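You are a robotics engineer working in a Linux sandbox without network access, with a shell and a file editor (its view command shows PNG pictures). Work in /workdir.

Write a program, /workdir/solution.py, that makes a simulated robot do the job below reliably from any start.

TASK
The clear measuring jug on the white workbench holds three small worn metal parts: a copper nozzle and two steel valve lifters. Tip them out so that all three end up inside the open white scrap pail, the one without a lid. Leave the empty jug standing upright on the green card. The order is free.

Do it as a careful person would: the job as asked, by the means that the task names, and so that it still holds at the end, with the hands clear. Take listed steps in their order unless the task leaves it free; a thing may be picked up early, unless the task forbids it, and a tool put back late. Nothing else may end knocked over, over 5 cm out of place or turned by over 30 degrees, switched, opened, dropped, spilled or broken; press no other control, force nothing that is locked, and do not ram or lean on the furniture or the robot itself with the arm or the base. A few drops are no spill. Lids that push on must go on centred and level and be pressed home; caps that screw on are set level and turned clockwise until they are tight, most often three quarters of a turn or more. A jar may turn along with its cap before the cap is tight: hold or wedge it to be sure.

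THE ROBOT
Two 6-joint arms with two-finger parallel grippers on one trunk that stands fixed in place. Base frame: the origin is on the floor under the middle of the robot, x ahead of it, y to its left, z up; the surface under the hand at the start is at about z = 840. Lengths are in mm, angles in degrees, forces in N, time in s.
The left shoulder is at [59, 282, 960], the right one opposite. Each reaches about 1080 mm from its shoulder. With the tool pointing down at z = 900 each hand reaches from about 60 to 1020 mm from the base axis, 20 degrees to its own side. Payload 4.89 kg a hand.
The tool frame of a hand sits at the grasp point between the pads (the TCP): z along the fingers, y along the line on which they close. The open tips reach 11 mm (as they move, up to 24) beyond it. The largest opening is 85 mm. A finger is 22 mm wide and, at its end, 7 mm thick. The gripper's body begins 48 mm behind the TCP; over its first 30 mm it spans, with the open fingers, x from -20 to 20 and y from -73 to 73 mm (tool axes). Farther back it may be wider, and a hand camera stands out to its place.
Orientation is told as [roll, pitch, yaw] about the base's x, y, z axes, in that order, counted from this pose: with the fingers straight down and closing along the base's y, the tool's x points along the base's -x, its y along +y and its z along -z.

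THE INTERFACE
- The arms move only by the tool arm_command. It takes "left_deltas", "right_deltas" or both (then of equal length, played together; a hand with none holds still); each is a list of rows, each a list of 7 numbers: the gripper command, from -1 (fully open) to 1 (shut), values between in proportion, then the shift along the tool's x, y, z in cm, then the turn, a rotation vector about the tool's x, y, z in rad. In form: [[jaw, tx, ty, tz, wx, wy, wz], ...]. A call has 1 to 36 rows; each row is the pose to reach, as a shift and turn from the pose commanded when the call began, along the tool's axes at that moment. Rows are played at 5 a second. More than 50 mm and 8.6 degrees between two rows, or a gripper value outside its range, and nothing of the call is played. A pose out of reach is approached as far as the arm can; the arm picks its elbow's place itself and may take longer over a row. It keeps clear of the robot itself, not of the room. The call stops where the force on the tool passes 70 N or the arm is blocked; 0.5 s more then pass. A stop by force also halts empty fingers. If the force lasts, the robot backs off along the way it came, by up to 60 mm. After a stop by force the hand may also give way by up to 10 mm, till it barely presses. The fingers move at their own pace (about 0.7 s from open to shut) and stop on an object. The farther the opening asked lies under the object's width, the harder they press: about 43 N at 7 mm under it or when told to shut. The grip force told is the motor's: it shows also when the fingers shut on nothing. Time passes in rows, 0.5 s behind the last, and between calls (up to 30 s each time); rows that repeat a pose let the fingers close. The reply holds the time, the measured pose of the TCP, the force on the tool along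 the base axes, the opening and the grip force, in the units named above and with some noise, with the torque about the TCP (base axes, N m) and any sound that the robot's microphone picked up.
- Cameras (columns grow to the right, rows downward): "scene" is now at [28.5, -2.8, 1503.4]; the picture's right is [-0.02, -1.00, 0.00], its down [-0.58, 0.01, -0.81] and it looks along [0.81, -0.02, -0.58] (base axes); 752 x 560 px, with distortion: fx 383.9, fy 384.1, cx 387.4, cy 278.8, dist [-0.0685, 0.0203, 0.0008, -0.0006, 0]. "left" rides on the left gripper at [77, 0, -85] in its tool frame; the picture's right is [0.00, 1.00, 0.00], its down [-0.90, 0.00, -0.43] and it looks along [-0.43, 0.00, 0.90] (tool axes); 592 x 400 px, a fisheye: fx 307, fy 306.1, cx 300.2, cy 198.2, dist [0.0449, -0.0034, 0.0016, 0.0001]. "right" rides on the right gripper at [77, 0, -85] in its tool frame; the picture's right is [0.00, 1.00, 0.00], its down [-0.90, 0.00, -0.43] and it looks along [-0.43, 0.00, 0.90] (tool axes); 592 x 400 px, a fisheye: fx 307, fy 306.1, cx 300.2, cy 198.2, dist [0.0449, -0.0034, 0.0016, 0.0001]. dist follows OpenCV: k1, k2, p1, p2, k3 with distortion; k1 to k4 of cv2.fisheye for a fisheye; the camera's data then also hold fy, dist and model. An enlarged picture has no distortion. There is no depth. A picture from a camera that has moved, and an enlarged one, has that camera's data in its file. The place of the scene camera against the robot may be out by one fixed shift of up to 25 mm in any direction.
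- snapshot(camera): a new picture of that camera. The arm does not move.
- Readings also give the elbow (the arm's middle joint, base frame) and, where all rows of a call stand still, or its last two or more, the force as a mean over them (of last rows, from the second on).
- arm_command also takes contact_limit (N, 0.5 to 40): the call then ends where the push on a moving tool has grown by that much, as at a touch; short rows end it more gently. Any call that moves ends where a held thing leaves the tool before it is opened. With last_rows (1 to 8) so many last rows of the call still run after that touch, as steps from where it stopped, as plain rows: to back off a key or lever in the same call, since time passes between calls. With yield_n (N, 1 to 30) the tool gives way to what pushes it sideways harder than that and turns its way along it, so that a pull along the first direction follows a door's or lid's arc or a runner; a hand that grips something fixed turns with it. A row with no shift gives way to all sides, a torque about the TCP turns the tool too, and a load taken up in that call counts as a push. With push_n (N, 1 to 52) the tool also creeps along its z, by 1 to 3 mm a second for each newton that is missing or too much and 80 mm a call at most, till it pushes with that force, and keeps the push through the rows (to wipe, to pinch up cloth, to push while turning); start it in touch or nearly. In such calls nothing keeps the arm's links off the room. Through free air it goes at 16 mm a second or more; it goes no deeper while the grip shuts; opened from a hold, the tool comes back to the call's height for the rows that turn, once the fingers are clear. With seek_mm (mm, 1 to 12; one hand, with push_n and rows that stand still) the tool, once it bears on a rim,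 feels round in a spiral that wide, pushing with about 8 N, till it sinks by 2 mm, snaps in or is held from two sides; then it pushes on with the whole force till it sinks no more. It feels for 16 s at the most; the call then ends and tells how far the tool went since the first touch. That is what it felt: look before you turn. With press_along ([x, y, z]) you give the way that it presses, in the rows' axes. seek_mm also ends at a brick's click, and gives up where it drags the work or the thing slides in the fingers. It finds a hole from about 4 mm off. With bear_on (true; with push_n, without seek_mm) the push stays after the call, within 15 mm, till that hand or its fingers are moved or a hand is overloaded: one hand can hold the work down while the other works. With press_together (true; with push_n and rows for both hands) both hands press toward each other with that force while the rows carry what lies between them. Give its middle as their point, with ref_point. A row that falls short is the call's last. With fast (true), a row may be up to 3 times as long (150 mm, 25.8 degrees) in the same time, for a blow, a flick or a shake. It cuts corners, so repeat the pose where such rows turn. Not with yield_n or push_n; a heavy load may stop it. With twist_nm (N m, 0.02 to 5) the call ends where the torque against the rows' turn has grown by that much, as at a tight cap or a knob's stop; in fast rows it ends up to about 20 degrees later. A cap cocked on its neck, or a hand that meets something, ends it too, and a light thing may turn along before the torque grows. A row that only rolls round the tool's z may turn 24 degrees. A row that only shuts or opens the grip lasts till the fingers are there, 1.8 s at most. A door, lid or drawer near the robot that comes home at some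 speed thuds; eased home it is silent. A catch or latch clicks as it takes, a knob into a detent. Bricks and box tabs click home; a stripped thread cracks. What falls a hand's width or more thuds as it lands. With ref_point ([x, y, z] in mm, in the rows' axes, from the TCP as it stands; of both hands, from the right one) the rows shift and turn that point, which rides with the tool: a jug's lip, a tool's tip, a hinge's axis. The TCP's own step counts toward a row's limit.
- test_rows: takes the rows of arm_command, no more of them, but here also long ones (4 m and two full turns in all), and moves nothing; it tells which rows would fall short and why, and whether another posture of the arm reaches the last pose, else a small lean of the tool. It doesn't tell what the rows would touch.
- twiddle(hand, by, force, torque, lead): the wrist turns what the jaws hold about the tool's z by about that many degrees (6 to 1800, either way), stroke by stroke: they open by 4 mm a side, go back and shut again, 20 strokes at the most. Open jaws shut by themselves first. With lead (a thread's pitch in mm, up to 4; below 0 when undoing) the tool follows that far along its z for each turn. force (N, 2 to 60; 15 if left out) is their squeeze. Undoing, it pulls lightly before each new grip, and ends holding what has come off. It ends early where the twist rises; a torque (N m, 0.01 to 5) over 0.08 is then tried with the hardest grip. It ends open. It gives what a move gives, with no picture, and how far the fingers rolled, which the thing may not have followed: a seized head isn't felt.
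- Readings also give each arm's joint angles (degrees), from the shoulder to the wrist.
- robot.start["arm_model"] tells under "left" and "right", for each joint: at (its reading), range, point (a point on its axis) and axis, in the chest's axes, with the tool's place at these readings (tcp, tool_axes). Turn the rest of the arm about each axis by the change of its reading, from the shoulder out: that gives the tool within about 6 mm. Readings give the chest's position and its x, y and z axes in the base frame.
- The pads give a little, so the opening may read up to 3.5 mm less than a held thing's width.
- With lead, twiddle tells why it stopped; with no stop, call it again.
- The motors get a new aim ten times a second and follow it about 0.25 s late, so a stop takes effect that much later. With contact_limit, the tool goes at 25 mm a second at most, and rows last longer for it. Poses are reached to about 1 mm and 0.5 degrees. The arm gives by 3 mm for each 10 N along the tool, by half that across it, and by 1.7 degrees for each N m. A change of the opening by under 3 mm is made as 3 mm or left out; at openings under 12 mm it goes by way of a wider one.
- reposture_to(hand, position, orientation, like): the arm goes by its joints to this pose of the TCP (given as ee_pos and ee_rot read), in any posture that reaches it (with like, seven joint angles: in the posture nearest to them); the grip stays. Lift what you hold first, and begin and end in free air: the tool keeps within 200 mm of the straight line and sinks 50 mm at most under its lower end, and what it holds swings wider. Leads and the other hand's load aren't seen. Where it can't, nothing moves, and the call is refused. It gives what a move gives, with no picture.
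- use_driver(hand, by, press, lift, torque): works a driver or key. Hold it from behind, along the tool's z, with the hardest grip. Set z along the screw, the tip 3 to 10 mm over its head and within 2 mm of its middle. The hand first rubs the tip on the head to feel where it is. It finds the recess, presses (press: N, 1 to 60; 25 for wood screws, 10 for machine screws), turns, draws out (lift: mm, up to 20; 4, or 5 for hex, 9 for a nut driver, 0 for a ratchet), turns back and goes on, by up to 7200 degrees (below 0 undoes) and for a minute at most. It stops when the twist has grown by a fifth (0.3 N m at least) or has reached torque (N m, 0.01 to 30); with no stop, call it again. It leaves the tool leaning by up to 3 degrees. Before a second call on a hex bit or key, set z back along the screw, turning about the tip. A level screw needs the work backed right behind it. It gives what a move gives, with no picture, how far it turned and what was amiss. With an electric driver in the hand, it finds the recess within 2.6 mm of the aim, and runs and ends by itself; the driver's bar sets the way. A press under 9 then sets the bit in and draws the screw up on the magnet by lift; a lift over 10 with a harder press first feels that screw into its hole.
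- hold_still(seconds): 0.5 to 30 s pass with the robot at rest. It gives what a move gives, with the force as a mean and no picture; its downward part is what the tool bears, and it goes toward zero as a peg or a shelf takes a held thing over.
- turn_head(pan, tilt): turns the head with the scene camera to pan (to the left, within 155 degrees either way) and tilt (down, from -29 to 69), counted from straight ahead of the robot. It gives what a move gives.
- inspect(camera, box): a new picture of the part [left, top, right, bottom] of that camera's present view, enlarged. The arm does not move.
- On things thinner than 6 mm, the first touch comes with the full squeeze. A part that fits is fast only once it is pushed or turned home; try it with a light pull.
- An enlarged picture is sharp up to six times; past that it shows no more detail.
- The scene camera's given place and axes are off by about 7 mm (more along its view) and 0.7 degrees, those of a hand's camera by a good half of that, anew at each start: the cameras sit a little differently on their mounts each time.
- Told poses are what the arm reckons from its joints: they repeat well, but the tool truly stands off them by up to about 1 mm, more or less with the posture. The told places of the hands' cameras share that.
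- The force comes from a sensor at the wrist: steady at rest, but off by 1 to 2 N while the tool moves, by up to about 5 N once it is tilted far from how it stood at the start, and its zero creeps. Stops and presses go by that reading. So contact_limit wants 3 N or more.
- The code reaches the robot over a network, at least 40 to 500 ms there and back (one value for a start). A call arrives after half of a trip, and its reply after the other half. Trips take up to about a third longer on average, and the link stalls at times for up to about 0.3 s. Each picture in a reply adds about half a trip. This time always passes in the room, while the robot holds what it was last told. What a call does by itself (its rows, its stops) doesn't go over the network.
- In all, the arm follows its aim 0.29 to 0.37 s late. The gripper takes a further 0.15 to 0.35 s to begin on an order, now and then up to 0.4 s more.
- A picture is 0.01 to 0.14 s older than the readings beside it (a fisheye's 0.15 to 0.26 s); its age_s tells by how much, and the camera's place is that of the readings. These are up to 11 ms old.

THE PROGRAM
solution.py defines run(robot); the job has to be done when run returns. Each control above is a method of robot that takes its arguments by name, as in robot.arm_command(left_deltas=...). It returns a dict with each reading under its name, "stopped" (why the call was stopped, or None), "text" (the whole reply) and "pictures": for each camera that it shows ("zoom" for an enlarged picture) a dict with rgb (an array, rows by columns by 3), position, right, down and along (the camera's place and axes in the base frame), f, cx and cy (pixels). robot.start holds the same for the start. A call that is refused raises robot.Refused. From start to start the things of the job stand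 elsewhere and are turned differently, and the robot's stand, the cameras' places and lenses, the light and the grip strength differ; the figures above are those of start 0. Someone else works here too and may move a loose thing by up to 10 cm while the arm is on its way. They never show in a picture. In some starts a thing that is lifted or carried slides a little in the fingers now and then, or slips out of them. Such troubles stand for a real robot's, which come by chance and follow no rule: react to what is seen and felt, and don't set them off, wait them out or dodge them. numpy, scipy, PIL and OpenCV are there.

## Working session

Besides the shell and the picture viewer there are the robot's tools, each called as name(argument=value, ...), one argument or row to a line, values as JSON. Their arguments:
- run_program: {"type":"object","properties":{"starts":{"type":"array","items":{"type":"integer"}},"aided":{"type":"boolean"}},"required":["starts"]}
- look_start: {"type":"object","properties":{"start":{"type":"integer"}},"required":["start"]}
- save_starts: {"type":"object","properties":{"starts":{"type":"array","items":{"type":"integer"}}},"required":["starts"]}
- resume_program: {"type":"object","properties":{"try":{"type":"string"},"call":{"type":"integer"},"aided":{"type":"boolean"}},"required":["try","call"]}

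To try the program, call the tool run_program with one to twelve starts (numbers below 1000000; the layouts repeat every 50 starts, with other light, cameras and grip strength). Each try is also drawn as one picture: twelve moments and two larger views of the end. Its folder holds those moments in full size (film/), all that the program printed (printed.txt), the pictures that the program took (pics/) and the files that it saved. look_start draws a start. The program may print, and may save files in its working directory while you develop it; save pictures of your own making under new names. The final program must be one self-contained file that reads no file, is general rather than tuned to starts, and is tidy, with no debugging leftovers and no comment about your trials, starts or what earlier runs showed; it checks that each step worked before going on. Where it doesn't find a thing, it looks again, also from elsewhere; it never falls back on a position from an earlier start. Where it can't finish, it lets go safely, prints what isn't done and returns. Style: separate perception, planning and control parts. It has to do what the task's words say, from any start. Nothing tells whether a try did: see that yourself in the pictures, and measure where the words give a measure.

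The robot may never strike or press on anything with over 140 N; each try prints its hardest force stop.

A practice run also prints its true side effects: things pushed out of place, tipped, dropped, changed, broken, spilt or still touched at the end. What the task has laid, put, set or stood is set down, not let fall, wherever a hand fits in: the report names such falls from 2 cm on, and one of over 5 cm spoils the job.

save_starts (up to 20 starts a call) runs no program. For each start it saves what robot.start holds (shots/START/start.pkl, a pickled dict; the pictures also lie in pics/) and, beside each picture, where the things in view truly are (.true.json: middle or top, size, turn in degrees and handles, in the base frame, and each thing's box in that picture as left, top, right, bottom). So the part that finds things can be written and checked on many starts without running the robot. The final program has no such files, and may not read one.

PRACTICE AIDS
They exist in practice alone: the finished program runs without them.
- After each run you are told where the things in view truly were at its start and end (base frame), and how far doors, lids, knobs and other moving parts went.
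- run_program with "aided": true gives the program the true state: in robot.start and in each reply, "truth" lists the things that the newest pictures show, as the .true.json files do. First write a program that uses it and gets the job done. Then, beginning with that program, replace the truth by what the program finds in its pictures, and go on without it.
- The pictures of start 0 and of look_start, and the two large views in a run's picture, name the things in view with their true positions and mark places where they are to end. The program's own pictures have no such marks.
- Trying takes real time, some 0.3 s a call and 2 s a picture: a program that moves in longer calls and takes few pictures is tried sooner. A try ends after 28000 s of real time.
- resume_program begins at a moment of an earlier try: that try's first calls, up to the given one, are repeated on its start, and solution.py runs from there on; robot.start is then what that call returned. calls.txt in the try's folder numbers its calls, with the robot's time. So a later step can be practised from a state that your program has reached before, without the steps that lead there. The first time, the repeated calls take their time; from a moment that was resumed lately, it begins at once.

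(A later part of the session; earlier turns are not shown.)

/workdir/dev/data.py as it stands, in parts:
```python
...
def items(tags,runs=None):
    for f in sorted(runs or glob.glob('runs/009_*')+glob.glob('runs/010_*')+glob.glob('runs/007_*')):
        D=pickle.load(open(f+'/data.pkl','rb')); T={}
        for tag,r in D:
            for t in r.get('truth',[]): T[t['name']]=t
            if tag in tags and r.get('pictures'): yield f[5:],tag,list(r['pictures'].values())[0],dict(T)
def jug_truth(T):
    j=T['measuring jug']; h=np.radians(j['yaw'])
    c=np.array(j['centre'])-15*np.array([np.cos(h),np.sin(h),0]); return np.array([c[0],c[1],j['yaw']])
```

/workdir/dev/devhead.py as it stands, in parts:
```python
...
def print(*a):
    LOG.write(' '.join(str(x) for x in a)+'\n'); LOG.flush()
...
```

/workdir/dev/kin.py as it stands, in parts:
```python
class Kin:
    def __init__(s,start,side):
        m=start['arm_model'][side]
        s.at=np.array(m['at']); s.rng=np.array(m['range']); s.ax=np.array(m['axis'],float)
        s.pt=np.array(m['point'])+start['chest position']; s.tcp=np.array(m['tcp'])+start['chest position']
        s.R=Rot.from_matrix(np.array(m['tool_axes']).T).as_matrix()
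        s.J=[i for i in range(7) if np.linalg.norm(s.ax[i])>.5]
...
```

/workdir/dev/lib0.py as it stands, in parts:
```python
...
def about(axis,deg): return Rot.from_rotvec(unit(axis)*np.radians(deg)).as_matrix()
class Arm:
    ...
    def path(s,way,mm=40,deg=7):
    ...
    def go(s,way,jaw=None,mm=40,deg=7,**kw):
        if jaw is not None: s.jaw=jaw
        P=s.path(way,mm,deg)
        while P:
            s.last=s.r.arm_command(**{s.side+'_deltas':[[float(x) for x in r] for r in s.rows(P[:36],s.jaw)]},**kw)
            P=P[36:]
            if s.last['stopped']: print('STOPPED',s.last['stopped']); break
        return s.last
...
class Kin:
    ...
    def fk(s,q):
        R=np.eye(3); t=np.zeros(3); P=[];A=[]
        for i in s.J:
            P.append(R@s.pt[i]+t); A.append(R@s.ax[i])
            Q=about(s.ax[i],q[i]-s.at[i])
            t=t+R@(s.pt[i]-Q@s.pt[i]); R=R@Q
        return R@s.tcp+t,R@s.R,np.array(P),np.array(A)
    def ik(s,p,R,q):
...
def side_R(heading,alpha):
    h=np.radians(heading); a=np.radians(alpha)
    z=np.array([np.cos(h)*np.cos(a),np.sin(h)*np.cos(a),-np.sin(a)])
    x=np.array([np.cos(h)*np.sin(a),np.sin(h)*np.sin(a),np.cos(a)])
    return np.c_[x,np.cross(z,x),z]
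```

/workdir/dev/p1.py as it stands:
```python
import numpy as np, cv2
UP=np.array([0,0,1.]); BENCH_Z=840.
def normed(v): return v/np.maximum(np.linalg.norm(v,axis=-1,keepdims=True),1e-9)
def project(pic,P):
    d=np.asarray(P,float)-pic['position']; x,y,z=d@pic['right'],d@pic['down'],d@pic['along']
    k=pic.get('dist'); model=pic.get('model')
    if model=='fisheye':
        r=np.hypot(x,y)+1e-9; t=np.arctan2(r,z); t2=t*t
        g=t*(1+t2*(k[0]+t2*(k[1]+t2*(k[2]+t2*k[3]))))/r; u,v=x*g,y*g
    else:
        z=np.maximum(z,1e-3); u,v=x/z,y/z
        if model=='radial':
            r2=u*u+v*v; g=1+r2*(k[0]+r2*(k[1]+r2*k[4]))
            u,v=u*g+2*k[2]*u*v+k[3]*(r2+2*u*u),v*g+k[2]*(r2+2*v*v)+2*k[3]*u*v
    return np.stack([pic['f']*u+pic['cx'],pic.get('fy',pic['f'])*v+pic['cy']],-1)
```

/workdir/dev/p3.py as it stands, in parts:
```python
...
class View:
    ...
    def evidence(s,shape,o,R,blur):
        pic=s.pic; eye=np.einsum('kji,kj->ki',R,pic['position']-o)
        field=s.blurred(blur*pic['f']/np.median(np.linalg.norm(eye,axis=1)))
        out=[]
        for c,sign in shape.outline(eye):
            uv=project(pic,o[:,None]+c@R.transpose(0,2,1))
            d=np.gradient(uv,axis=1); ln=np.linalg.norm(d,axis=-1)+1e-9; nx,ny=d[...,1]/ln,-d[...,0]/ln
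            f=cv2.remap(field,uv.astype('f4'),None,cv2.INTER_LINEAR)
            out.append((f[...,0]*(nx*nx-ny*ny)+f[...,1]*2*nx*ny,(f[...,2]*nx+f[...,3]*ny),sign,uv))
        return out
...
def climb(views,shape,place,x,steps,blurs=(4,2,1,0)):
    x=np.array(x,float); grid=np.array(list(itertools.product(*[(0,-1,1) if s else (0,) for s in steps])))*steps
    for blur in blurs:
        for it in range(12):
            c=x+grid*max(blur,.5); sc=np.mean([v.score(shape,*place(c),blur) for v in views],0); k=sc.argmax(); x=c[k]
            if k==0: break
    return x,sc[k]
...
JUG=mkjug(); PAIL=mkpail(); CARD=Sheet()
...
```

View /workdir/v/m1.png

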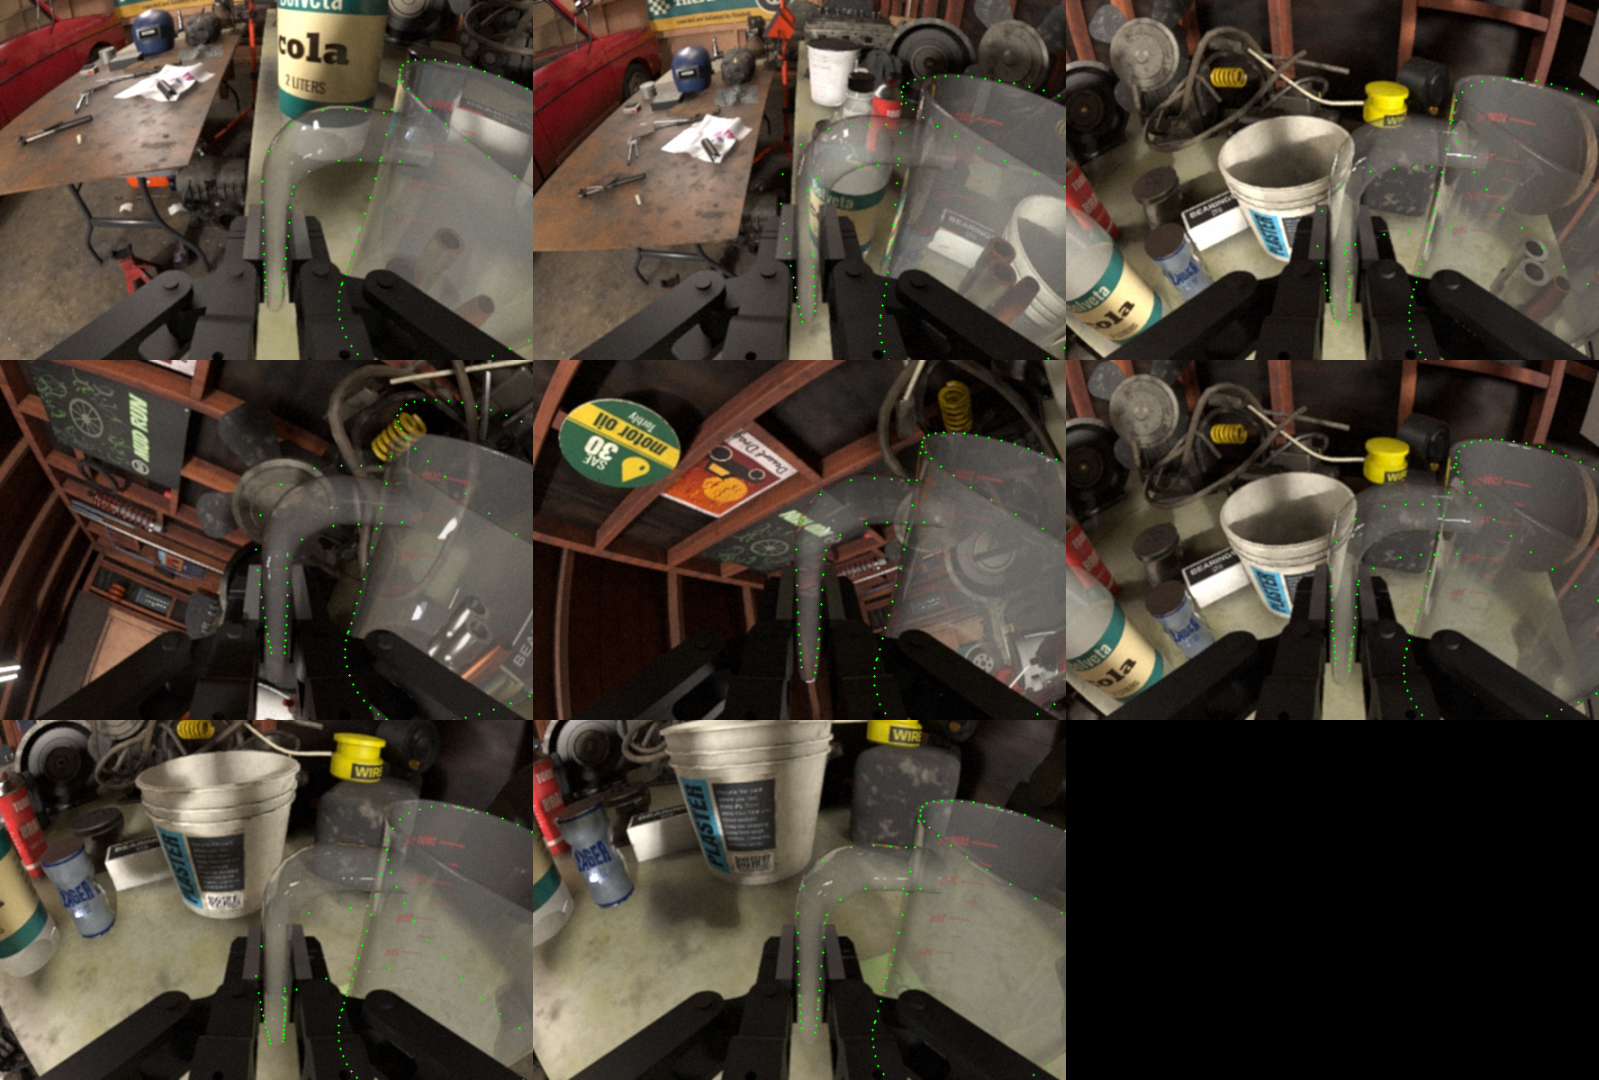

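```bash
cd /workdir && cat > dev/k2.py <<'E'
import sys; sys.path[:0]=['dev','.']
exec(open('dev/lib0.py').read())
np.set_printoptions(precision=1,suppress=True,linewidth=200)
S=pickle.load(open('shots/5/start.pkl','rb'))
for s in('left','right'):
    m=S['arm_model'][s]; print(s,m['range']); K=Kin(S,s); p,R,_,_=K.fk([20,30,0,90,0,-130,30]); print(p,R.round(2).tolist())
K=Kin(S,'left'); Z=np.array([0,0,1.])
def hd(h): return np.array([np.cos(np.radians(h)),np.sin(np.radians(h)),0])
def pour(pc,phi,h2,lean,al=15):
    a2=hd(h2); D=hd(h2-90)
    Q=about(D,lean*min(1,phi/70))@about(a2,phi); u=Q@Z; d=Q@D
    lip=8*Q@a2+62*u+167*d; heel=8*Q@a2-83*u+147*d
    p=pc-lip-66*D; p[2]=1035+18-min(lip[2],heel[2])
    return p,Q@side_R(h2,al)
for lean in(6,0,-6,-12):
  for h2 in(-40,-30,-20,-10,0,10):
    res=[]
    for x in range(940,1200,10):
        pc=np.array([x,64,0.]); q=K.ik(np.array([650,140,1170.]),side_R(-30,15),[20,30,0,90,0,-130,30]); Q=[]
        for phi in(30,65,80,95,110,125):
            q=K.ik(*pour(pc-(120*hd(h2) if phi<60 else 0),phi,h2,lean),q)
            if q is None: break
            Q.append(q)
        if q is None: break
        res.append((x,np.array(Q)))
    print(lean,h2,'max x',res[-1][0] if res else None, *([res[0][1][1],res[0][1][-1]] if res else []))
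E
python3 dev/k2.py
```

```text
left [[-170.0, 170.0], [-95.0, 112.0], [0.0, 0.0], [2.0, 164.0], [-66.0, 273.0], [-170.0, 170.0], [-175.0, 175.0]]
[689.9 213.5 952.7] [[0.28, 0.46, 0.84], [0.31, -0.87, 0.38], [0.91, 0.15, -0.38]]
right [[-170.0, 170.0], [-95.0, 112.0], [0.0, 0.0], [2.0, 164.0], [-66.0, 273.0], [-170.0, 170.0], [-175.0, 175.0]]
[ 689.9 -213.8  952.6] [[0.28, -0.46, 0.84], [-0.31, -0.87, -0.38], [0.91, -0.15, -0.38]]
6 -40 max x None
6 -30 max x 940 [ -1.9  56.5   0.   14.4 -20.1 -71.7 -64.7] [  10.4   38.4    0.    56.4   19.3  -83.3 -121. ]
6 -20 max x 980 [  0.6  45.4   0.   35.  -10.5 -84.1 -64.5] [  14.2   39.1    0.    55.2   18.8  -96.6 -124.4]
6 -10 max x 1000 [  3.8  40.1   0.   44.3  -6.5 -97.4 -64.3] [  17.8   41.3    0.    51.5   18.1 -109.8 -128. ]
6 0 max x 1010 [   7.7   37.5    0.    48.6   -4.8 -111.3  -64.1] [  21.2   45.1    0.    45.    17.3 -122.6 -132.2]
6 10 max x 980 [  12.1   37.4    0.    48.9   -4.8 -125.6  -63.8] [  24.1   50.6    0.    35.4   16.5 -134.8 -137.5]
0 -40 max x None
0 -30 max x None
0 -20 max x 940 [  0.9  54.8   0.   13.9 -27.6 -84.6 -66.3] [  14.3   43.1    0.    44.2    5.9  -96.6 -125.1]
0 -10 max x 970 [  3.9  46.1   0.   30.1 -20.  -97.5 -64.9] [  17.7   45.8    0.    39.6    4.4 -109.8 -127.2]
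0 0 max x 970 [   7.5   42.7    0.    36.3  -17.7 -111.1  -63.3] [  20.8   50.6    0.    30.8    1.6 -122.8 -129.6]
0 10 max x 940 [  11.6   42.5    0.    36.7  -18.5 -125.   -61.3] [  23.5   60.     0.    13.    -4.8 -135.2 -132.8]
-6 -40 max x None
-6 -30 max x None
-6 -20 max x None
-6 -10 max x None
-6 0 max x None
-6 10 max x None
-12 -40 max x None
-12 -30 max x None
-12 -20 max x None
-12 -10 max x None
-12 0 max x None
-12 10 max x None
```

```bash
cd /workdir && cat >> dev/k2.py <<'E'
print('----')
for lean in(6,10,14,18):
  for h2 in(-25,-15,-5,5):
    out=[]
    for phi in(65,80,95,110,125):
        q=np.array([10,40,0,50,0,-100,-phi]); best=0
        for x in range(900,1250,10):
            q=K.ik(*pour(np.array([x,64,0.]),phi,h2,lean),q)
            if q is None or q[3]<12: break
            best=x
        out.append(best)
    print(lean,h2,out)
E
python3 dev/k2.py | sed -n '/----/,$p'; grep -h "^\[" runs/009_start5/log.txt runs/010_start17/log.txt| cut -c1-200; grep -h "^p65\|^p108\|^p124" runs/009_start5/log.txt | cut -c1-150
```

```text
----
6 -25 [960, 990, 1010, 1020, 1040]
6 -15 [990, 1010, 1020, 1030, 1030]
6 -5 [1010, 1020, 1020, 1020, 1020]
6 5 [1020, 1020, 1010, 1000, 990]
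10 -25 [980, 1010, 1030, 1050, 1060]
10 -15 [1010, 1030, 1040, 1050, 1060]
10 -5 [1030, 1050, 1050, 1040, 1040]
10 5 [1040, 1050, 1040, 1030, 1020]
14 -25 [1000, 1040, 1050, 1070, 1080]
14 -15 [1030, 1060, 1070, 1070, 1080]
14 -5 [1050, 1070, 1070, 1070, 1060]
14 5 [1060, 1070, 1060, 1050, 1040]
18 -25 [1020, 1060, 1070, 1090, 1100]
18 -15 [1050, 1080, 1090, 1090, 1100]
18 -5 [1070, 1090, 1090, 1090, 1080]
18 5 [1080, 1100, 1090, 1070, 1060]
[] [15.2, 50.4, 0.0, 36.5, 11.1, -99.9, -124.1]
[[1015.0, 103.0, 852.0], [965.0, 54.0, 853.0], [1000.0, 20.0, 853.0]]
[] [13.1, 41.2, 0.0, 52.8, 18.2, -97.5, -123.7]
[[1019.0, 120.0, 852.0], [960.0, 142.0, 868.0], [1039.0, 100.0, 868.0]]
p65 t 36.3 [1024.1, 237.2, 1217.1] F [2.0, -0.5, -5.0] T [-0.04, -0.03, 0.08] gap 9.7 43.5  
p108 t 46.1 [992.2, 123.8, 1220.6] F [1.6, -0.3, -3.0] T [-0.13, -0.16, 0.04] gap 9.7 43.9  ['heard: thud, thud']
p124 t 49.5 [976.4, 75.3, 1214.2] F [1.4, -0.3, -2.9] T [-0.16, -0.13, 0.05] gap 9.7 43.8  
```

```bash
cd /workdir && cat > dev/o8.py <<'E'
import sys,time; sys.path[:0]=['dev','.']
from p3 import *; from data import *
import collections
np.set_printoptions(precision=1,suppress=True,linewidth=200)
A=collections.defaultdict(list)
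for run,tag,pic,T in items(['ztop','zlook','pre','rpail','zpeer','zbench','zjug']):
    sh,x=(JUG,jug_truth(T)) if tag not in('rpail','zpeer','zbench') else (PAIL,np.r_[T['white scrap pail']['centre'][:2],0])
    v=View(pic,sh.cue); y,sc=climb([v],sh,standing,np.r_[x,0],[1,1,1*(sh is JUG),1.5],(8,5,3,2,1,0) if tag in('zbench','zjug') else (3,2,1,0))
    h=np.radians(135); B=np.array([[np.cos(h),np.sin(h)],[np.sin(h),-np.cos(h)]])
    ray=np.r_[y[:2],840+y[3]+sh.height/2]-pic['position']; al=pic['along']
    A[tag].append(np.r_[B@(y[:2]-x[:2]),B@(y[:2]-ray[:2]/ray[2]*y[3]-x[:2]),B@(y[:2]-al[:2]/al[2]*y[3]-x[:2]),B@(y[:2]-.6*al[:2]/al[2]*y[3]-x[:2]),y[3]])
for t,a in A.items(): a=np.array(a); print(t,'\n mean',a.mean(0),'\n std ',a.std(0),'\n max ',abs(a).max(0))
E
python3 dev/o8.py
```

```text
zbench 
 mean [ 8.  -6.  11.2 -9.6 10.2 -8.7  9.3 -7.7 -3. ] 
 std  [ 9.7 10.1 10.5 10.9  9.7 10.3  9.4  9.9  6. ] 
 max  [26.2 27.9 33.8 29.8 27.6 27.9 26.8 27.9 16.5]
zjug 
 mean [ -4.1  11.5   6.8  -6.9   8.8  -4.4   3.6   2.  -17.1] 
 std  [10.  10.8  9.1  9.9  9.5 10.   9.4 10.   5.9] 
 max  [23.7 33.2 22.8 23.7 26.3 22.  20.  17.5 33. ]
ztop 
 mean [0.9 0.5 0.8 0.6 0.8 0.6 0.9 0.5 0.4] 
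 std  [3.9 3.  4.5 2.9 4.3 2.9 4.1 2.9 5.7] 
 max  [ 7.8 10.3 10.4  7.8  9.5  8.3  8.8  9.1  9.8]
zlook 
 mean [0.7 0.1 0.6 0.3 0.6 0.4 0.6 0.3 0.4] 
 std  [3.2 4.1 2.9 3.5 3.  3.6 3.1 3.5 4.8] 
 max  [ 6.7  8.8  6.   8.   6.3  7.8  6.4  8.2 10.5]
pre 
 mean [-0.9  2.  -1.1  2.1 -0.9  2.  -0.9  2.   0. ] 
 std  [3.1 3.6 5.4 4.  3.3 3.9 3.2 3.2 3.7] 
 max  [ 6.4  9.2 13.   9.2  8.   9.2  7.3  9.2  8.2]
rpail 
 mean [1.9 3.8 1.9 4.3 1.9 4.1 1.9 4.  0.3] 
 std  [4.7 4.5 4.8 5.2 4.7 3.9 4.7 3.7 3.6] 
 max  [ 8.5 12.4  8.5 16.8  8.4 12.5  8.3 10.5  7.5]
zpeer 
 mean [ 3.8 -1.6  0.1  0.  -0.3  0.3  1.3 -0.4  7.9] 
 std  [3.9 3.1 3.4 3.4 3.4 3.5 3.4 3.3 5.1] 
 max  [14.1  9.2  8.2  9.9  7.8  9.9 10.4  9.6 18. ]
```

```bash
cd /workdir && cat > dev/sol.py <<'E'
"""Tips the metal parts from the measuring jug into the open scrap pail and stands the jug on the green card.

One hand (the worker) pinches the jug's strap handle from the side and pours by rolling its wrist. The other
hand (the watcher) only lends its camera. Units are mm, degrees and N, in the base frame unless noted.
"""
import itertools
from collections import namedtuple

import cv2
import numpy as np
from scipy.ndimage import maximum_filter
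from scipy.spatial.transform import Rotation

# ======================================================================================================
# Geometry
# ======================================================================================================

UP = np.array([0.0, 0.0, 1.0])
BENCH_Z = 840.0


def unit(vectors):
    return vectors / np.maximum(np.linalg.norm(vectors, axis=-1, keepdims=True), 1e-9)


def level(heading):
    """The level unit vector that points along a heading."""
    return np.array([np.cos(np.radians(heading)), np.sin(np.radians(heading)), 0.0])


def heading_of(vector):
    return np.degrees(np.arctan2(vector[1], vector[0]))


def dip_of(vector):
    """The angle by which a vector points below the level."""
    return np.degrees(np.arctan2(-vector[2], np.hypot(vector[0], vector[1])))


def turn(axis, angle):
    return Rotation.from_rotvec(np.asarray(axis, float) * angle, degrees=True).as_matrix()


def apart(first, second):
    """The distance between two places as seen from above."""
    return np.hypot(first[0] - second[0], first[1] - second[1])


class Pose:
    """A place with three axes (the columns of a matrix), or a stack of such."""

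    def __init__(self, place, axes):
        self.place, self.axes = np.asarray(place, float), np.asarray(axes, float)

    @classmethod
    def standing(cls, place, heading=0.0):
        return cls([place[0], place[1], BENCH_Z], turn(UP, heading))

    @property
    def heading(self):
        return heading_of(self.axes[:, 0])

    def __matmul__(self, other):
        return Pose(self.carry(other.place), self.axes @ other.axes)

    def __getitem__(self, index):
        return Pose(self.place[index], self.axes[index])

    def carry(self, points):
        """Takes points from this pose's own frame to the outer frame."""
        return self.place + np.asarray(points, float) @ self.axes.T

    def inverse(self):
        return Pose(-self.place @ self.axes, self.axes.T)

    def shifted(self, shift):
        return Pose(self.place + shift, self.axes)

    def step_to(self, other):
        """The shift and the rotation vector that lead to another pose, in this pose's own axes."""
        step = self.inverse() @ other
        return np.r_[step.place, Rotation.from_matrix(step.axes).as_rotvec(degrees=True)]

    def stepped(self, steps, pivot=np.zeros(3)):
        """The pose after such a step, or the poses after several, turning about a point of its own frame."""
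        turns = Rotation.from_rotvec(steps[..., 3:], degrees=True).as_matrix()
        return Pose(self.carry(steps[..., :3] + pivot - turns @ pivot), self.axes @ turns)


# ======================================================================================================
# Perception: outline models of the things, matched to the edges in a picture
# ======================================================================================================

Sighting = namedtuple("Sighting", "pose score")


class Vessel:
    """A tapered open vessel. Its own frame stands under its axis, with z up and x away from the spout."""

    def __init__(self, name, foot, rim, height, cue, contrasts, least_score, spout=0.0):
        self.name, self.foot, self.rim, self.height, self.spout = name, foot, rim, height, spout
        self.cue, self.contrasts, self.least_score = np.float32(cue), contrasts, least_score
        self.radius = rim + spout

    def wall(self, angle, z):
        """Points on the wall, by their angle round the axis (rad) and their height."""
        off_spout = np.abs(angle % (2 * np.pi) - np.pi)
        bulge = np.exp(-(off_spout / 0.3) ** 2) * np.clip(1 - (self.height - z) / 80, 0, 1) ** 2
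        radius = self.foot + (self.rim - self.foot) * z / self.height + self.spout * bulge
        return np.stack(np.broadcast_arrays(radius * np.cos(angle), radius * np.sin(angle), z), -1)

    def outline(self, eyes):
        """For each eye: the far rim, the near rim, the foot and both flanks, each with its expected contrast."""
        facing = np.arctan2(eyes[:, 1:2], eyes[:, :1])
        cone = self.foot + (self.rim - self.foot) * eyes[:, 2:] / self.height
        half = np.arccos(np.clip(cone / np.hypot(eyes[:, :1], eyes[:, 1:2]), -0.95, 0.95))
        heights = np.linspace(0.03, 0.97, 13) * self.height
        curves = [self.wall(facing + np.pi + np.linspace(-1, 1, 29) * (np.pi - half), self.height),
                  self.wall(facing + np.linspace(-1, 1, 19) * half, self.height),
                  self.wall(facing + np.linspace(-1, 1, 17) * half, 2.0),
                  self.wall(facing + half, heights),
                  self.wall(facing - half, heights[::-1])]
        return list(zip(curves, self.contrasts))


class Jug(Vessel):
    """A vessel with a strap handle along its own x. Clear plastic shows as a bluish haze."""

    STRAP_HALF_WIDTH, STRAP_HALF_THICKNESS = 11.0, 4.5
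    STRAP = np.array([[64, 0, 132], [70, 0, 132], [76, 0, 132], [82.4, 0, 131.4], [90.4, 0, 126.7], [95.1, 0, 118.7],
                      *np.linspace([95.7, 0, 111], [93, 0, 33], 11)])
    PINCH = np.array([95.0, 0.0, 83.0])

    def __init__(self):
        shape = dict(foot=49.3, rim=59.3, height=144.0, cue=(-0.5, -0.5, 1), contrasts=(1, 0.2, 1, 1, 1),
                     least_score=0.36)
        super().__init__("jug", spout=11.5, **shape)
        self.body = Vessel("jug", **shape)
        self.radius = self.PINCH[0]

    def outline(self, eyes):
        along = unit(np.gradient(self.STRAP, axis=0))
        wide = np.array([0.0, self.STRAP_HALF_WIDTH, 0.0])
        thick = np.cross(along, [0.0, self.STRAP_HALF_THICKNESS, 0.0])
        outward = np.cross(along, self.STRAP - eyes[:, None])
        shares = unit(np.stack([outward @ wide, (outward * thick).sum(-1)], -1))
        edge = shares[..., :1] * wide + shares[..., 1:] * thick
        return super().outline(eyes) + [((self.STRAP + edge)[:, ::-1], 1), (self.STRAP - edge, 1)]


class Card:
    """A flat green rectangle, long along its own x."""

    name, length, width, height, radius = "green card", 200.0, 60.0, 0.0, 105.0
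    cue, least_score = np.float32((-1, 1, 0)), 0.45

    def outline(self, eyes):
        corners = np.array([[1, 1, 0], [-1, 1, 0], [-1, -1, 0], [1, -1, 0], [1, 1, 0]]) * [self.length, self.width, 0] / 2
        return [(np.linspace(start, end, count)[None, 1:-1], 1)
                for start, end, count in zip(corners, corners[1:], (17, 9, 17, 9))]


JUG = Jug()
CARD = Card()
PAIL = Vessel("open pail", foot=77.0, rim=97.5, height=194.5, cue=(1 / 3, 1 / 3, 1 / 3),
              contrasts=(1, -1, 1, 0.5, 0.5), least_score=0.45)


def project(picture, points):
    """The pixels (column, row) at which points show in a picture."""
    rays = np.asarray(points, float) - picture["position"]
    x, y, z = rays @ picture["right"], rays @ picture["down"], rays @ picture["along"]
    k = picture.get("dist")
    if picture.get("model") == "fisheye":
        off_axis = np.hypot(x, y) + 1e-9
        angle = np.arctan2(off_axis, z)
        gain = angle * np.polyval([*k[::-1], 1], angle ** 2) / off_axis
        u, v = x * gain, y * gain
    else:
        u, v = x / np.maximum(z, 1e-3), y / np.maximum(z, 1e-3)
        if k is not None:
            r2 = u * u + v * v
            gain = np.polyval([k[4], k[1], k[0], 1], r2)
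            u, v = (u * gain + 2 * k[2] * u * v + k[3] * (r2 + 2 * u * u),
                    v * gain + 2 * k[3] * u * v + k[2] * (r2 + 2 * v * v))
    return np.stack([picture["f"] * u + picture["cx"], picture.get("fy", picture["f"]) * v + picture["cy"]], -1)


def box_round(picture, middle, radius):
    """The part [left, top, right, bottom] of a picture that shows a ball, or None if its middle is out of view."""
    size = np.array(picture["rgb"].shape[1::-1])
    centre = project(picture, middle)
    if np.any(centre < 0) or np.any(centre > size):
        return None
    half = picture["f"] * radius / np.linalg.norm(middle - picture["position"])
    return [int(edge) for edge in (*np.maximum(centre - half, 0), *np.minimum(centre + half, size))]


def log_colours(picture):
    return np.log(picture["rgb"].astype(np.float32) + 15)


def patch(picture, pose, half_length, half_width, z=0.0):
    """The log colours of a rectangle in a pose's own x-y plane, one pixel to the mm, and each pixel's x and y."""
    x, y = np.meshgrid(np.arange(-half_length, half_length + 1), np.arange(-half_width, half_width + 1))
    pixels = project(picture, pose.carry(np.dstack([x, y, np.full(x.shape, z)]))).astype(np.float32)
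    return cv2.remap(log_colours(picture), pixels, None, cv2.INTER_LINEAR, borderMode=cv2.BORDER_REPLICATE), x, y


def gradients(image, blur):
    image = cv2.GaussianBlur(image, (0, 0), blur)
    return cv2.Sobel(image, -1, 1, 0), cv2.Sobel(image, -1, 0, 1)


def lattice(x=0, y=0, z=0, about_x=0, about_y=0, about_z=0):
    """All combinations of the given shifts and turns, as steps for Pose.stepped."""
    values = [np.atleast_1d(value) for value in (x, y, z, about_x, about_y, about_z)]
    return np.stack(np.meshgrid(*values, indexing="ij"), -1).reshape(-1, 6).astype(float)


class Edges:
    """The edges of one picture. Faint and strong edges count alike, so that a clear jug is seen among clutter."""

    def __init__(self, picture, cue):
        self.picture = picture
        colours = log_colours(picture)
        gx, gy = gradients(colours, 1.0)
        xx, yy, xy = (cv2.GaussianBlur(product.sum(-1), (0, 0), 1.0) for product in (gx * gx, gy * gy, gx * gy))
        energy = xx + yy + 4 * np.percentile(xx + yy, 25) + 1e-9
        gx, gy = gradients(colours @ cue, 1.8)
        slope = np.hypot(gx, gy)
        slope = np.hypot(slope, 2 * np.median(slope) + 1e-9)
        self.fields = {0.0: np.dstack([(xx - yy) / energy, 2 * xy / energy, gx / slope, gy / slope])}

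    def field(self, blur_pixels):
        """For each pixel: the edge's direction (as a doubled angle) and the way in which the colour cue rises."""
        blur = round(2 * blur_pixels) / 2
        if blur not in self.fields:
            self.fields[blur] = cv2.GaussianBlur(self.fields[0.0], (0, 0), blur)
        return self.fields[blur]

    def scores(self, shape, poses, blur):
        """How well a shape's outline lies on edges (up to 1) in each of the poses, give or take blur mm."""
        eyes = np.einsum("kji,kj->ki", poses.axes, self.picture["position"] - poses.place)
        field = self.field(blur * self.picture["f"] / np.median(np.linalg.norm(eyes, axis=1)))
        support = []
        for curve, contrast in shape.outline(eyes):
            pixels = project(self.picture, poses.place[:, None] + curve @ poses.axes.transpose(0, 2, 1))
            tangent = unit(np.gradient(pixels, axis=1))
            nx, ny = tangent[..., 1], -tangent[..., 0]
            seen = cv2.remap(field, pixels.astype(np.float32), None, cv2.INTER_LINEAR)
            aligned = seen[..., 0] * (nx * nx - ny * ny) + seen[..., 1] * 2 * nx * ny
            support.append((aligned + contrast * (seen[..., 2] * nx + seen[..., 3] * ny)) / 2)
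        return np.concatenate(support, axis=1).mean(axis=1)

    def best(self, shape, poses, blur):
        scores = self.scores(shape, poses, blur)
        return Sighting(poses[scores.argmax()], scores.max())

    def refine(self, shape, pose, strides, blurs, pivot=np.zeros(3)):
        """Climbs to the best pose nearby, from coarse to fine. A stride of 0 holds that freedom fixed."""
        steps = lattice(*[(0, -stride, stride) if stride else 0 for stride in strides])
        for blur in blurs:
            for _ in range(12):
                poses = pose.stepped(steps * max(blur, 0.5), pivot)
                scores = self.scores(shape, poses, blur)
                pose = poses[scores.argmax()]
                if scores.argmax() == 0:
                    break
        return Sighting(pose, scores.max())

    def peaks(self, shape, middle, reach, headings=(0,), stride=7, count=8):
        """The most promising places for a shape that stands on the bench within reach of middle."""
        spread = np.arange(-reach, reach + 1, stride)
        poses = Pose.standing(middle).stepped(lattice(x=spread, y=spread, about_z=headings))
        pixels = project(self.picture, poses.place)
        in_view = np.flatnonzero(((pixels > 0) & (pixels < self.picture["rgb"].shape[1::-1])).all(axis=1))
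        scores = np.zeros(len(pixels))
        for start in range(0, len(in_view), 4000):
            batch = in_view[start:start + 4000]
            scores[batch] = self.scores(shape, poses[batch], stride / 2)
        scores = scores.reshape(len(spread), len(spread), -1)
        tops = np.flatnonzero((scores > 0) & (scores == maximum_filter(scores, (5, 5, 2 * len(headings)))))
        return [poses[top] for top in tops[np.argsort(-scores.ravel()[tops])][:count]]


def best_sighting(shape, sightings):
    return max((seen for seen in sightings if seen.score >= shape.least_score), key=lambda seen: seen.score,
               default=None)


def find_pail(picture, middle, reach):
    """The open pail: a light rim round a dark inside. Its height is left free, as the camera's place isn't exact."""
    edges = Edges(picture, PAIL.cue)
    return best_sighting(PAIL, [edges.refine(PAIL, pose, (1, 1, 1.5, 0, 0, 0), (3, 2, 1))
                                for pose in edges.peaks(PAIL, middle, reach)])


def find_jug(picture, middle, reach, pail):
    """The standing jug, clear of the pail: first its round body, then the heading of its handle."""
    edges = Edges(picture, JUG.cue)
    sightings = []
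    for pose in edges.peaks(JUG.body, middle, reach, count=12):
        pose = edges.refine(JUG.body, pose, (1, 1, 1.5, 0, 0, 0), (3, 2, 1)).pose
        if apart(pose.place, pail.place) > PAIL.rim + JUG.rim / 2:
            pose = edges.best(JUG, pose.stepped(lattice(about_z=np.arange(0, 360, 2))), 1.5).pose
            sightings.append(edges.refine(JUG, pose, (1, 1, 1.5, 0, 0, 1), (1.5, 1, 0)))
    return best_sighting(JUG, sightings)


def find_card(picture, middle, reach):
    edges = Edges(picture, CARD.cue)
    sightings = [edges.refine(CARD, pose, (1, 1, 0, 0, 0, 0.6), (3, 2, 1))
                 for pose in edges.peaks(CARD, middle, reach, headings=np.arange(0, 180, 10), count=12)]
    return best_sighting(CARD, [seen for seen in sightings if is_light_green(picture, seen.pose)])


def is_light_green(picture, card):
    """Whether a rectangle is somewhat greener than the bench round it, against both red and blue."""
    colours, x, y = patch(picture, card, CARD.length / 2 + 15, CARD.width / 2 + 15)
    inside = (np.abs(x) < CARD.length / 2) & (np.abs(y) < CARD.width / 2)
    red, green, blue = np.median(colours[inside], axis=0) - np.median(colours[~inside], axis=0)
    return 0.04 < green - red < 0.35 and green - blue > 0


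def find_held_jug(picture, expected):
    """The jug in the worker's fingers. It can slide between the pads and swivel about them."""
    edges = Edges(picture, JUG.cue)
    slides = lattice(y=np.arange(-24, 25, 4), z=np.arange(-36, 37, 4), about_x=np.arange(-24, 25, 3))
    poses = expected.stepped(slides, JUG.PINCH)
    leaders = np.argsort(-edges.scores(JUG, poses, 2.5))[:4]
    return best_sighting(JUG, [edges.refine(JUG, poses[leader], (0, 1, 1, 0.8, 0.6, 0.6), (2, 1, 0), JUG.PINCH)
                               for leader in leaders])


# ======================================================================================================
# Planning: where the tool has to go
# ======================================================================================================

CAMERA_MOUNT = np.array([77.0, 0.0, -85.0])  # in the tool's frame
CAMERA_SLANT = 17.5  # a thing this far off the tool's z shows just clear of the fingers
CAMERA_UP_POSTURE = [20, 30, 0, 90, 0, -130, 30]  # joint angles with the wrist turned over, the camera on top
GRIP_DIP = 15.0  # the fingers point down by this much, which keeps the wrist off the bench
LEAST_DIP = 6.0
CARRY_HEIGHT = PAIL.height + 50  # of the jug's foot over the bench
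HOVER_HEIGHT = 45.0
LIP_SHORT = 66.0  # the parts fly on, so the lip stays this far short of the pail's middle
LIP_HEIGHT = 18.0  # over the pail's rim
POUR_TILTS = [80, 84, 88, 91, 93, *np.arange(94, 110, 0.5), 111, 113, 115, 118, 121, 124]

Grasp = namedtuple("Grasp", "overlook above before entry pinch")
Pour = namedtuple("Pour", "wait lead_in tip")


class ArmModel:
    """One arm's kinematics, to tell beforehand what it can reach."""

    def __init__(self, start, name):
        model = start["arm_model"][name]
        chest = Pose(start["chest position"], np.transpose(start["chest axes"]))
        self.zero, self.limits = np.array(model["at"], float), np.array(model["range"], float)
        self.points, self.axes = chest.carry(model["point"]), unit(np.array(model["axis"], float)) @ chest.axes.T
        self.tool = chest @ Pose(model["tcp"], Rotation.from_matrix(np.transpose(model["tool_axes"])).as_matrix())
        self.shoulder = self.points[1]
        self.free = self.limits[:, 1] > self.limits[:, 0]

    def forward(self, joints):
        """The tool's pose, and how it shifts and turns for each joint (per rad)."""
        link, points, axes = Pose(np.zeros(3), np.eye(3)), [], []
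        for point, axis, angle in zip(self.points, self.axes, joints - self.zero):
            points.append(link.carry(point))
            axes.append(link.axes @ axis)
            link = link.stepped(np.r_[0, 0, 0, axis * angle], point)
        tool = link @ self.tool
        return tool, np.c_[np.cross(axes, tool.place - points), axes].T * self.free

    def solve(self, goal, joints=CAMERA_UP_POSTURE):
        """The joint angles near the given ones that reach a pose well within their limits, or None."""
        joints, weights = np.array(joints, float), np.array([1, 1, 1, 200, 200, 200])
        for _ in range(60):
            tool, jacobian = self.forward(joints)
            error = weights * np.r_[goal.place - tool.place, Rotation.from_matrix(goal.axes @ tool.axes.T).as_rotvec()]
            if np.linalg.norm(error) < 0.3:
                room = np.minimum(joints - self.limits[:, 0], self.limits[:, 1] - joints)
                return joints if room[self.free].min() > 12 else None
            jacobian = weights[:, None] * jacobian
            step = jacobian.T @ np.linalg.solve(jacobian @ jacobian.T + 25 * np.eye(6), error)
            joints += np.degrees(step) * min(1, 0.3 / np.abs(step).max())
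        return None

    def reaches(self, poses):
        joints = CAMERA_UP_POSTURE
        for pose in poses:
            joints = self.solve(pose, joints)
            if joints is None:
                return False
        return True

    def bearing(self, place):
        return heading_of(place - self.shoulder)


def tool_axes(heading, dip, camera_up=True):
    """The fingers point along a heading, dipped below the level, and close sideways."""
    z = turn(level(heading + 90), dip) @ level(heading)
    y = level(heading - 90 if camera_up else heading + 90)
    return np.c_[np.cross(y, z), y, z]


def viewing_pose(eye, target, camera_up):
    """The tool's pose that puts the hand's camera at eye and shows it the target."""
    sight = target - eye
    axes = tool_axes(heading_of(sight), dip_of(sight) + (-CAMERA_SLANT if camera_up else CAMERA_SLANT), camera_up)
    return Pose(eye - axes @ CAMERA_MOUNT, axes)


def plan_grasp(jug, side):
    """The way to the handle, with the jug's body to the right (side 1) or left (side -1) of the fingers.

    The hand comes in at a slant, so that its knuckles clear the body, and squares up as it closes.
    """
    heading, handle = jug.heading - 90 * side, jug.carry(JUG.PINCH)
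    slant = heading - 15 * side
    entry = Pose(handle - 9 * level(slant) + jug.axes[:, 0], tool_axes(slant, GRIP_DIP))
    before = entry.shifted(10 * UP - 70 * level(slant))
    middle = jug.carry([15, 0, JUG.height / 2])
    return Grasp(overlook=viewing_pose(middle + 300 * UP - 130 * level(slant), middle, camera_up=True),
                 above=before.shifted(110 * UP - 15 * level(slant)), before=before, entry=entry,
                 pinch=Pose(handle - 8 * level(heading), tool_axes(heading, GRIP_DIP)))


def choose_hand(models, jug):
    """The hand and the side of the fingers that reach the handle with the least detour, or None."""
    def detour(choice):
        name, side = choice
        shoulder = models[name].shoulder
        sideways = (jug.heading - 105 * side - models[name].bearing(jug.place) + 180) % 360 - 180
        return abs(sideways) + apart(shoulder, jug.carry(JUG.PINCH)) / 4

    choices = sorted(itertools.product(models, (1, -1)), key=detour)
    return next(((name, side) for name, side in choices if models[name].reaches(plan_grasp(jug, side))), None)


def tipped_jug(pail, side, heading, lean, tilt):
    """The jug rolled about a heading, its lip over the pail. Leaning it back about its own axis gains reach."""
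    axes = (turn(level(heading - 90), lean * min(1, tilt / 70)) @ turn(level(heading), side * tilt)
            @ turn(UP, heading + 90 * side))
    round_about = np.linspace(0, 2 * np.pi, 181)
    rim, foot = (JUG.body.wall(round_about, z) @ axes.T for z in (JUG.height, 0.0))
    lip = rim[rim[:, 2].argmin()] if tilt else axes @ [-JUG.rim, 0, JUG.height]
    place = pail.place - LIP_SHORT * level(heading - 90 * side) - lip
    lowest = min(lip[2] - JUG.spout * np.sin(np.radians(tilt)), foot[:, 2].min())
    return Pose([*place[:2], BENCH_Z + PAIL.height + LIP_HEIGHT - lowest], axes)


def plan_pour(model, pail, hold, side):
    """The mildest pour that the arm reaches, or None. hold is the jug's pose in the tool's frame."""
    for lean, short in ((8, 0), (14, 0), (20, 0), (20, 15), (20, 30)):
        for swing in (5, -10, 20):
            heading = model.bearing(pail.place) + swing * side

            def tool(tilt, back):
                jug = tipped_jug(pail, side, heading, lean, tilt)
                return jug.shifted(-(back + short) * level(heading)) @ hold.inverse()

            wait = Pose.standing(pail.place - 320 * level(heading), heading + 90 * side).shifted(CARRY_HEIGHT * UP)
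            pour = Pour(wait=wait @ hold.inverse(), lead_in=[tool(60, 130), tool(70, 30)],
                        tip=[tool(tilt, 0) for tilt in POUR_TILTS])
            if model.reaches([pour.wait, *pour.lead_in, *pour.tip[::8], pour.tip[-1]]):
                return pour
    return None


def spot_on_card(card, pail):
    """The place on the card's middle line that is nearest to its centre and leaves the jug room beside the pail."""
    spots = [card.carry([shift, 0, 0]) for shift in sorted(range(-50, 51, 5), key=abs)]
    return max(spots, key=lambda spot: min(apart(spot, pail.place), PAIL.rim + JUG.radius - 15))


def plan_stand(model, spot, pail, hold, side):
    """The tool's pose with the jug upright on a spot and the hand clear of the pail, or None."""
    for swing in (15, 30, 0, 45, -15, -30, 60):
        jug = Pose.standing(spot, model.bearing(spot) + (90 + swing) * side)
        jug = jug.shifted(-5 * jug.axes[:, 0])
        tool = jug @ hold.inverse()
        too_flat = max(0, LEAST_DIP - dip_of(tool.axes[:, 2]))
        tool = jug.stepped(np.array([0, 0, 0, too_flat * side, 0, 0])) @ hold.inverse()
        if apart(tool.place, pail.place) > PAIL.rim + 55 and model.reaches([tool.shifted(CARRY_HEIGHT * UP), tool]):
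            return tool
    return None


def is_on_card(jug, card):
    along, across, _ = np.abs(card.inverse().carry(jug.place))
    return along < CARD.length / 2 - 40 and across < CARD.width / 2 - 10


# ======================================================================================================
# Control: moving, looking and checking
# ======================================================================================================

FULL_OPENING, ENTRY_OPENING, LOOSE_OPENING = 85.0, 38.0, 22.0
HANDLE_GAPS = (6.0, 14.0)  # what the fingers read on the strap
TOOL_DOWN = np.diag([-1.0, 1.0, -1.0])  # the axes from which roll, pitch and yaw are counted
WORK_AREAS = [((750, 0), 400), ((700, 450), 350), ((700, -450), 350)]  # middle and reach of each search
WATCH_POSTS = [(400, 390, 1350), (600, 380, 1400)]  # for the left hand's camera; the right one's are mirrored
NEARBY = 140  # covers a thing that someone has moved


class Trouble(Exception):
    """The job can't go on."""


class Mishap(Trouble):
    """A step didn't work, but can be tried again."""


class Camera:
    def __init__(self, robot, name):
        self.robot, self.name = robot, name
        self.advance = 0.0  # how far the camera sits ahead of its told place

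    def picture(self, middle, radius):
        """A picture, enlarged to a ball round middle where that is in view."""
        picture = self.robot.snapshot(camera=self.name)["pictures"][self.name]
        box = box_round(picture, middle, radius)
        if box:
            picture = self.robot.inspect(camera=self.name, box=box)["pictures"]["zoom"]
        return {**picture, "position": picture["position"] + self.advance * np.asarray(picture["along"])}

    def calibrate(self, picture, standing):
        """Seen from above, a thing that seems to float or sink tells how far the camera is out along its view."""
        self.advance += 0.85 * (BENCH_Z - standing.place[2]) / picture["along"][2]


class Head:
    def __init__(self, robot):
        self.robot, self.camera = robot, Camera(robot, "scene")
        self.eye = np.asarray(robot.start["pictures"]["scene"]["position"], float)

    def look(self, middle, radius):
        sight = middle - self.eye
        self.robot.turn_head(pan=float(heading_of(sight)), tilt=float(min(dip_of(sight), 65)))
        return self.camera.picture(middle, radius)


class Hand:
    def __init__(self, robot, name):
        self.robot, self.name, self.camera = robot, name, Camera(robot, name)
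        self.model = ArmModel(robot.start, name)
        self.mirror = np.array([1, 1 if name == "left" else -1, 1])
        self.reading, self.opening, self.camera_up = robot.start, FULL_OPENING, False

    @property
    def pose(self):
        turned = Rotation.from_euler("xyz", self.reading[f"{self.name}_ee_rot"], degrees=True).as_matrix()
        return Pose(self.reading[f"{self.name}_ee_pos"], turned @ TOOL_DOWN)

    @property
    def holds_handle(self):
        return self.opening == 0 and HANDLE_GAPS[0] < self.reading[f"{self.name}_finger_gap"] < HANDLE_GAPS[1]

    def travel(self, goals, opening=None, mm=40, degrees=7, **options):
        """Passes through the goals in straight lines, at most mm and degrees a row. Returns why it stopped, if so."""
        if opening is not None:
            self.opening = opening
        path = []
        for start, goal in zip([self.pose, *goals], goals):
            step = start.step_to(goal)
            count = int(np.ceil(max(np.linalg.norm(step[:3]) / mm, np.linalg.norm(step[3:]) / degrees, 1)))
            path += [start.stepped(step * (row + 1) / count) for row in range(count)]
        for first in range(0, len(path), 36):
            steps = [self.pose.step_to(pose) for pose in path[first:first + 36]]
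            rows = [np.r_[1 - 2 * self.opening / FULL_OPENING, step[:3] / 10, np.radians(step[3:])].tolist()
                    for step in steps]
            self.reading = self.robot.arm_command(**{f"{self.name}_deltas": rows}, **options)
            if self.reading["stopped"]:
                return self.reading["stopped"]
        return None

    def move(self, goals, **options):
        """Travels, and makes sure that the hand got there."""
        stopped = self.travel(goals, **options)
        miss = self.pose.step_to(goals[-1])
        if stopped or np.linalg.norm(miss[:3]) > 10 or np.linalg.norm(miss[3:]) > 5:
            raise Mishap(f"the {self.name} hand didn't reach its goal ({stopped or 'it fell short'})")

    def set_opening(self, opening):
        self.travel([self.pose], opening=opening)

    def load(self):
        """The downward force on the tool. Its zero depends on the pose, so only like poses compare."""
        self.reading = self.robot.hold_still(seconds=1)
        return -self.reading[f"{self.name}_contact_force"][2]

    def retire(self):
        """Goes up and out of the head camera's way, with open fingers."""
        rest = Pose(self.mirror * [400, 380, 1300], tool_axes(0, 40) if self.camera_up else TOOL_DOWN)
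        self.move([self.pose.shifted(max(0, 1200 - self.pose.place[2]) * UP), rest], opening=FULL_OPENING)

    def turn_camera_up(self):
        """Changes, high over the bench, to the posture in which the hand works sideways."""
        if not self.camera_up:
            self.retire()
            ready = Pose(self.mirror * [520, 280, 1280], tool_axes(0, 40))
            orientation = Rotation.from_matrix(ready.axes @ TOOL_DOWN).as_euler("xyz", degrees=True)
            self.reading = self.robot.reposture_to(hand=self.name, position=ready.place.tolist(),
                                                   orientation=orientation.tolist(),
                                                   like=self.model.solve(ready).tolist())
            if self.reading["stopped"]:
                raise Trouble(f"the {self.name} arm couldn't change its posture ({self.reading['stopped']})")
            self.camera_up = True


class Post:
    """A place from which a free hand's camera watches the bench."""

    def __init__(self, hand, eye):
        self.hand, self.eye = hand, hand.mirror * np.array(eye, float)

    def look(self, middle, radius):
        self.hand.travel([viewing_pose(self.eye, middle, self.hand.camera_up)])
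        return self.hand.camera.picture(middle, radius)


class Job:
    ATTEMPTS = 6
    LEAST_JUG_WEIGHT, LEAST_PARTS_WEIGHT = 0.8, 1.2

    def __init__(self, robot):
        self.head = Head(robot)
        self.hands = {name: Hand(robot, name) for name in ("left", "right")}
        self.lookouts = [self.head] + [Post(hand, WATCH_POSTS[0]) for hand in self.hands.values()]
        self.worker = self.side = None
        self.jug = self.pail = self.card = None  # where each was last seen standing
        self.hold = None  # the jug's pose in the worker's tool frame while it is held
        self.poured = self.on_card = False

    # ---- looking ----

    def search(self, shape, finder, last_seen=None):
        """Looks for a thing round its last place, then over the whole work area, from each lookout in turn."""
        areas = ([(last_seen.place, NEARBY)] if last_seen else []) + WORK_AREAS
        for (place, reach), lookout in itertools.product(areas, self.lookouts):
            middle = Pose.standing(place).carry([0, 0, shape.height / 2])
            seen = finder(lookout.look(middle, reach + shape.radius), middle, reach)
            if seen:
                return Pose.standing(seen.pose.place, seen.pose.heading)
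        raise Trouble(f"the {shape.name} wasn't found standing on the bench")

    def locate_pail(self):
        self.pail = self.search(PAIL, find_pail, self.pail)

    def locate_card(self):
        self.card = self.search(CARD, find_card, self.card)

    def locate_jug(self):
        self.jug = self.search(JUG, lambda *view: find_jug(*view, self.pail), self.jug)

    def sight_jug(self, reach):
        """Looks at the standing jug through the worker's camera. Returns how far its handle was off, and the picture."""
        middle = self.jug.carry([15, 0, JUG.height / 2])
        picture = self.worker.camera.picture(middle, reach + JUG.radius)
        seen = find_jug(picture, self.jug.place, reach, self.pail)
        if not seen:
            return np.inf, picture
        if picture["along"][2] < -0.85:
            self.worker.camera.calibrate(picture, seen.pose)
        off = apart(seen.pose.carry(JUG.PINCH), self.jug.carry(JUG.PINCH))
        self.jug = Pose.standing(seen.pose.place, seen.pose.heading)
        return off, picture

    def overlook_jug(self):
        """Brings the worker's camera over the jug and pins the jug down from there. Returns the picture."""
        for _ in range(4):
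            self.worker.move([plan_grasp(self.jug, self.side).overlook], opening=FULL_OPENING)
            off, picture = self.sight_jug(reach=70)
            if off < 50:
                return picture
            if off == np.inf:
                self.worker.retire()
                self.locate_pail()
                self.locate_jug()
        raise Mishap("the jug wasn't seen clearly from above")

    def measure_hold(self):
        """Sees from the side how the jug sits in the fingers now."""
        tool = self.worker.pose
        expected = tool @ self.hold
        for post in self.lookouts[:len(WATCH_POSTS)]:
            seen = find_held_jug(post.look(expected.carry([0, 0, JUG.height / 2]), 150), expected)
            if seen:
                self.hold = tool.inverse() @ seen.pose
                return

    # ---- the steps ----

    def prepare(self):
        for hand in self.hands.values():
            hand.retire()
        self.locate_pail()
        self.locate_card()
        self.locate_jug()
        choice = choose_hand({name: hand.model for name, hand in self.hands.items()}, self.jug)
        if not choice:
            raise Trouble("neither hand reaches the jug's handle")
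        self.worker, self.side = self.hands[choice[0]], choice[1]
        watcher = next(hand for hand in self.hands.values() if hand is not self.worker)
        self.lookouts = [Post(watcher, eye) for eye in WATCH_POSTS] + [self.head]
        self.worker.turn_camera_up()

    def take_jug(self):
        worker = self.worker
        self.overlook_jug()
        grasp = plan_grasp(self.jug, self.side)
        if not worker.model.reaches(grasp):
            raise Trouble("the jug's handle is out of reach")
        worker.move([grasp.above, grasp.before], opening=ENTRY_OPENING)
        if self.sight_jug(reach=35)[0] > 18:
            raise Mishap("the jug wasn't where it had been seen")
        grasp = plan_grasp(self.jug, self.side)
        worker.move([grasp.before, grasp.entry], mm=15)
        worker.move([grasp.pinch], opening=LOOSE_OPENING, degrees=3)
        unloaded = worker.load()
        worker.set_opening(0)
        if not worker.holds_handle:
            raise Mishap("the fingers missed the handle")
        self.hold = grasp.pinch.inverse() @ self.jug.stepped(np.array([0, 0, 0, 0, -2.5, 0]), JUG.PINCH)
        self.on_card = False
        self.carry([grasp.pinch.shifted(20 * UP)], mm=7)
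        if worker.load() - unloaded < self.LEAST_JUG_WEIGHT:
            raise Mishap("the jug didn't come up with the hand")
        self.carry([grasp.pinch.shifted(CARRY_HEIGHT * UP)])

    def carry(self, goals, mm=25, degrees=6):
        self.worker.move(goals, mm=mm, degrees=degrees)
        if not self.worker.holds_handle:
            raise Mishap("the handle slipped from the fingers")

    def planned_pour(self):
        pour = plan_pour(self.worker.model, self.pail, self.hold, self.side)
        if not pour:
            raise Trouble("the pail is out of reach")
        return pour

    def pour(self):
        wait = self.planned_pour().wait
        self.carry([wait])
        full = self.worker.load()
        self.measure_hold()
        for _ in range(4):
            pour, aimed_at = self.planned_pour(), self.pail
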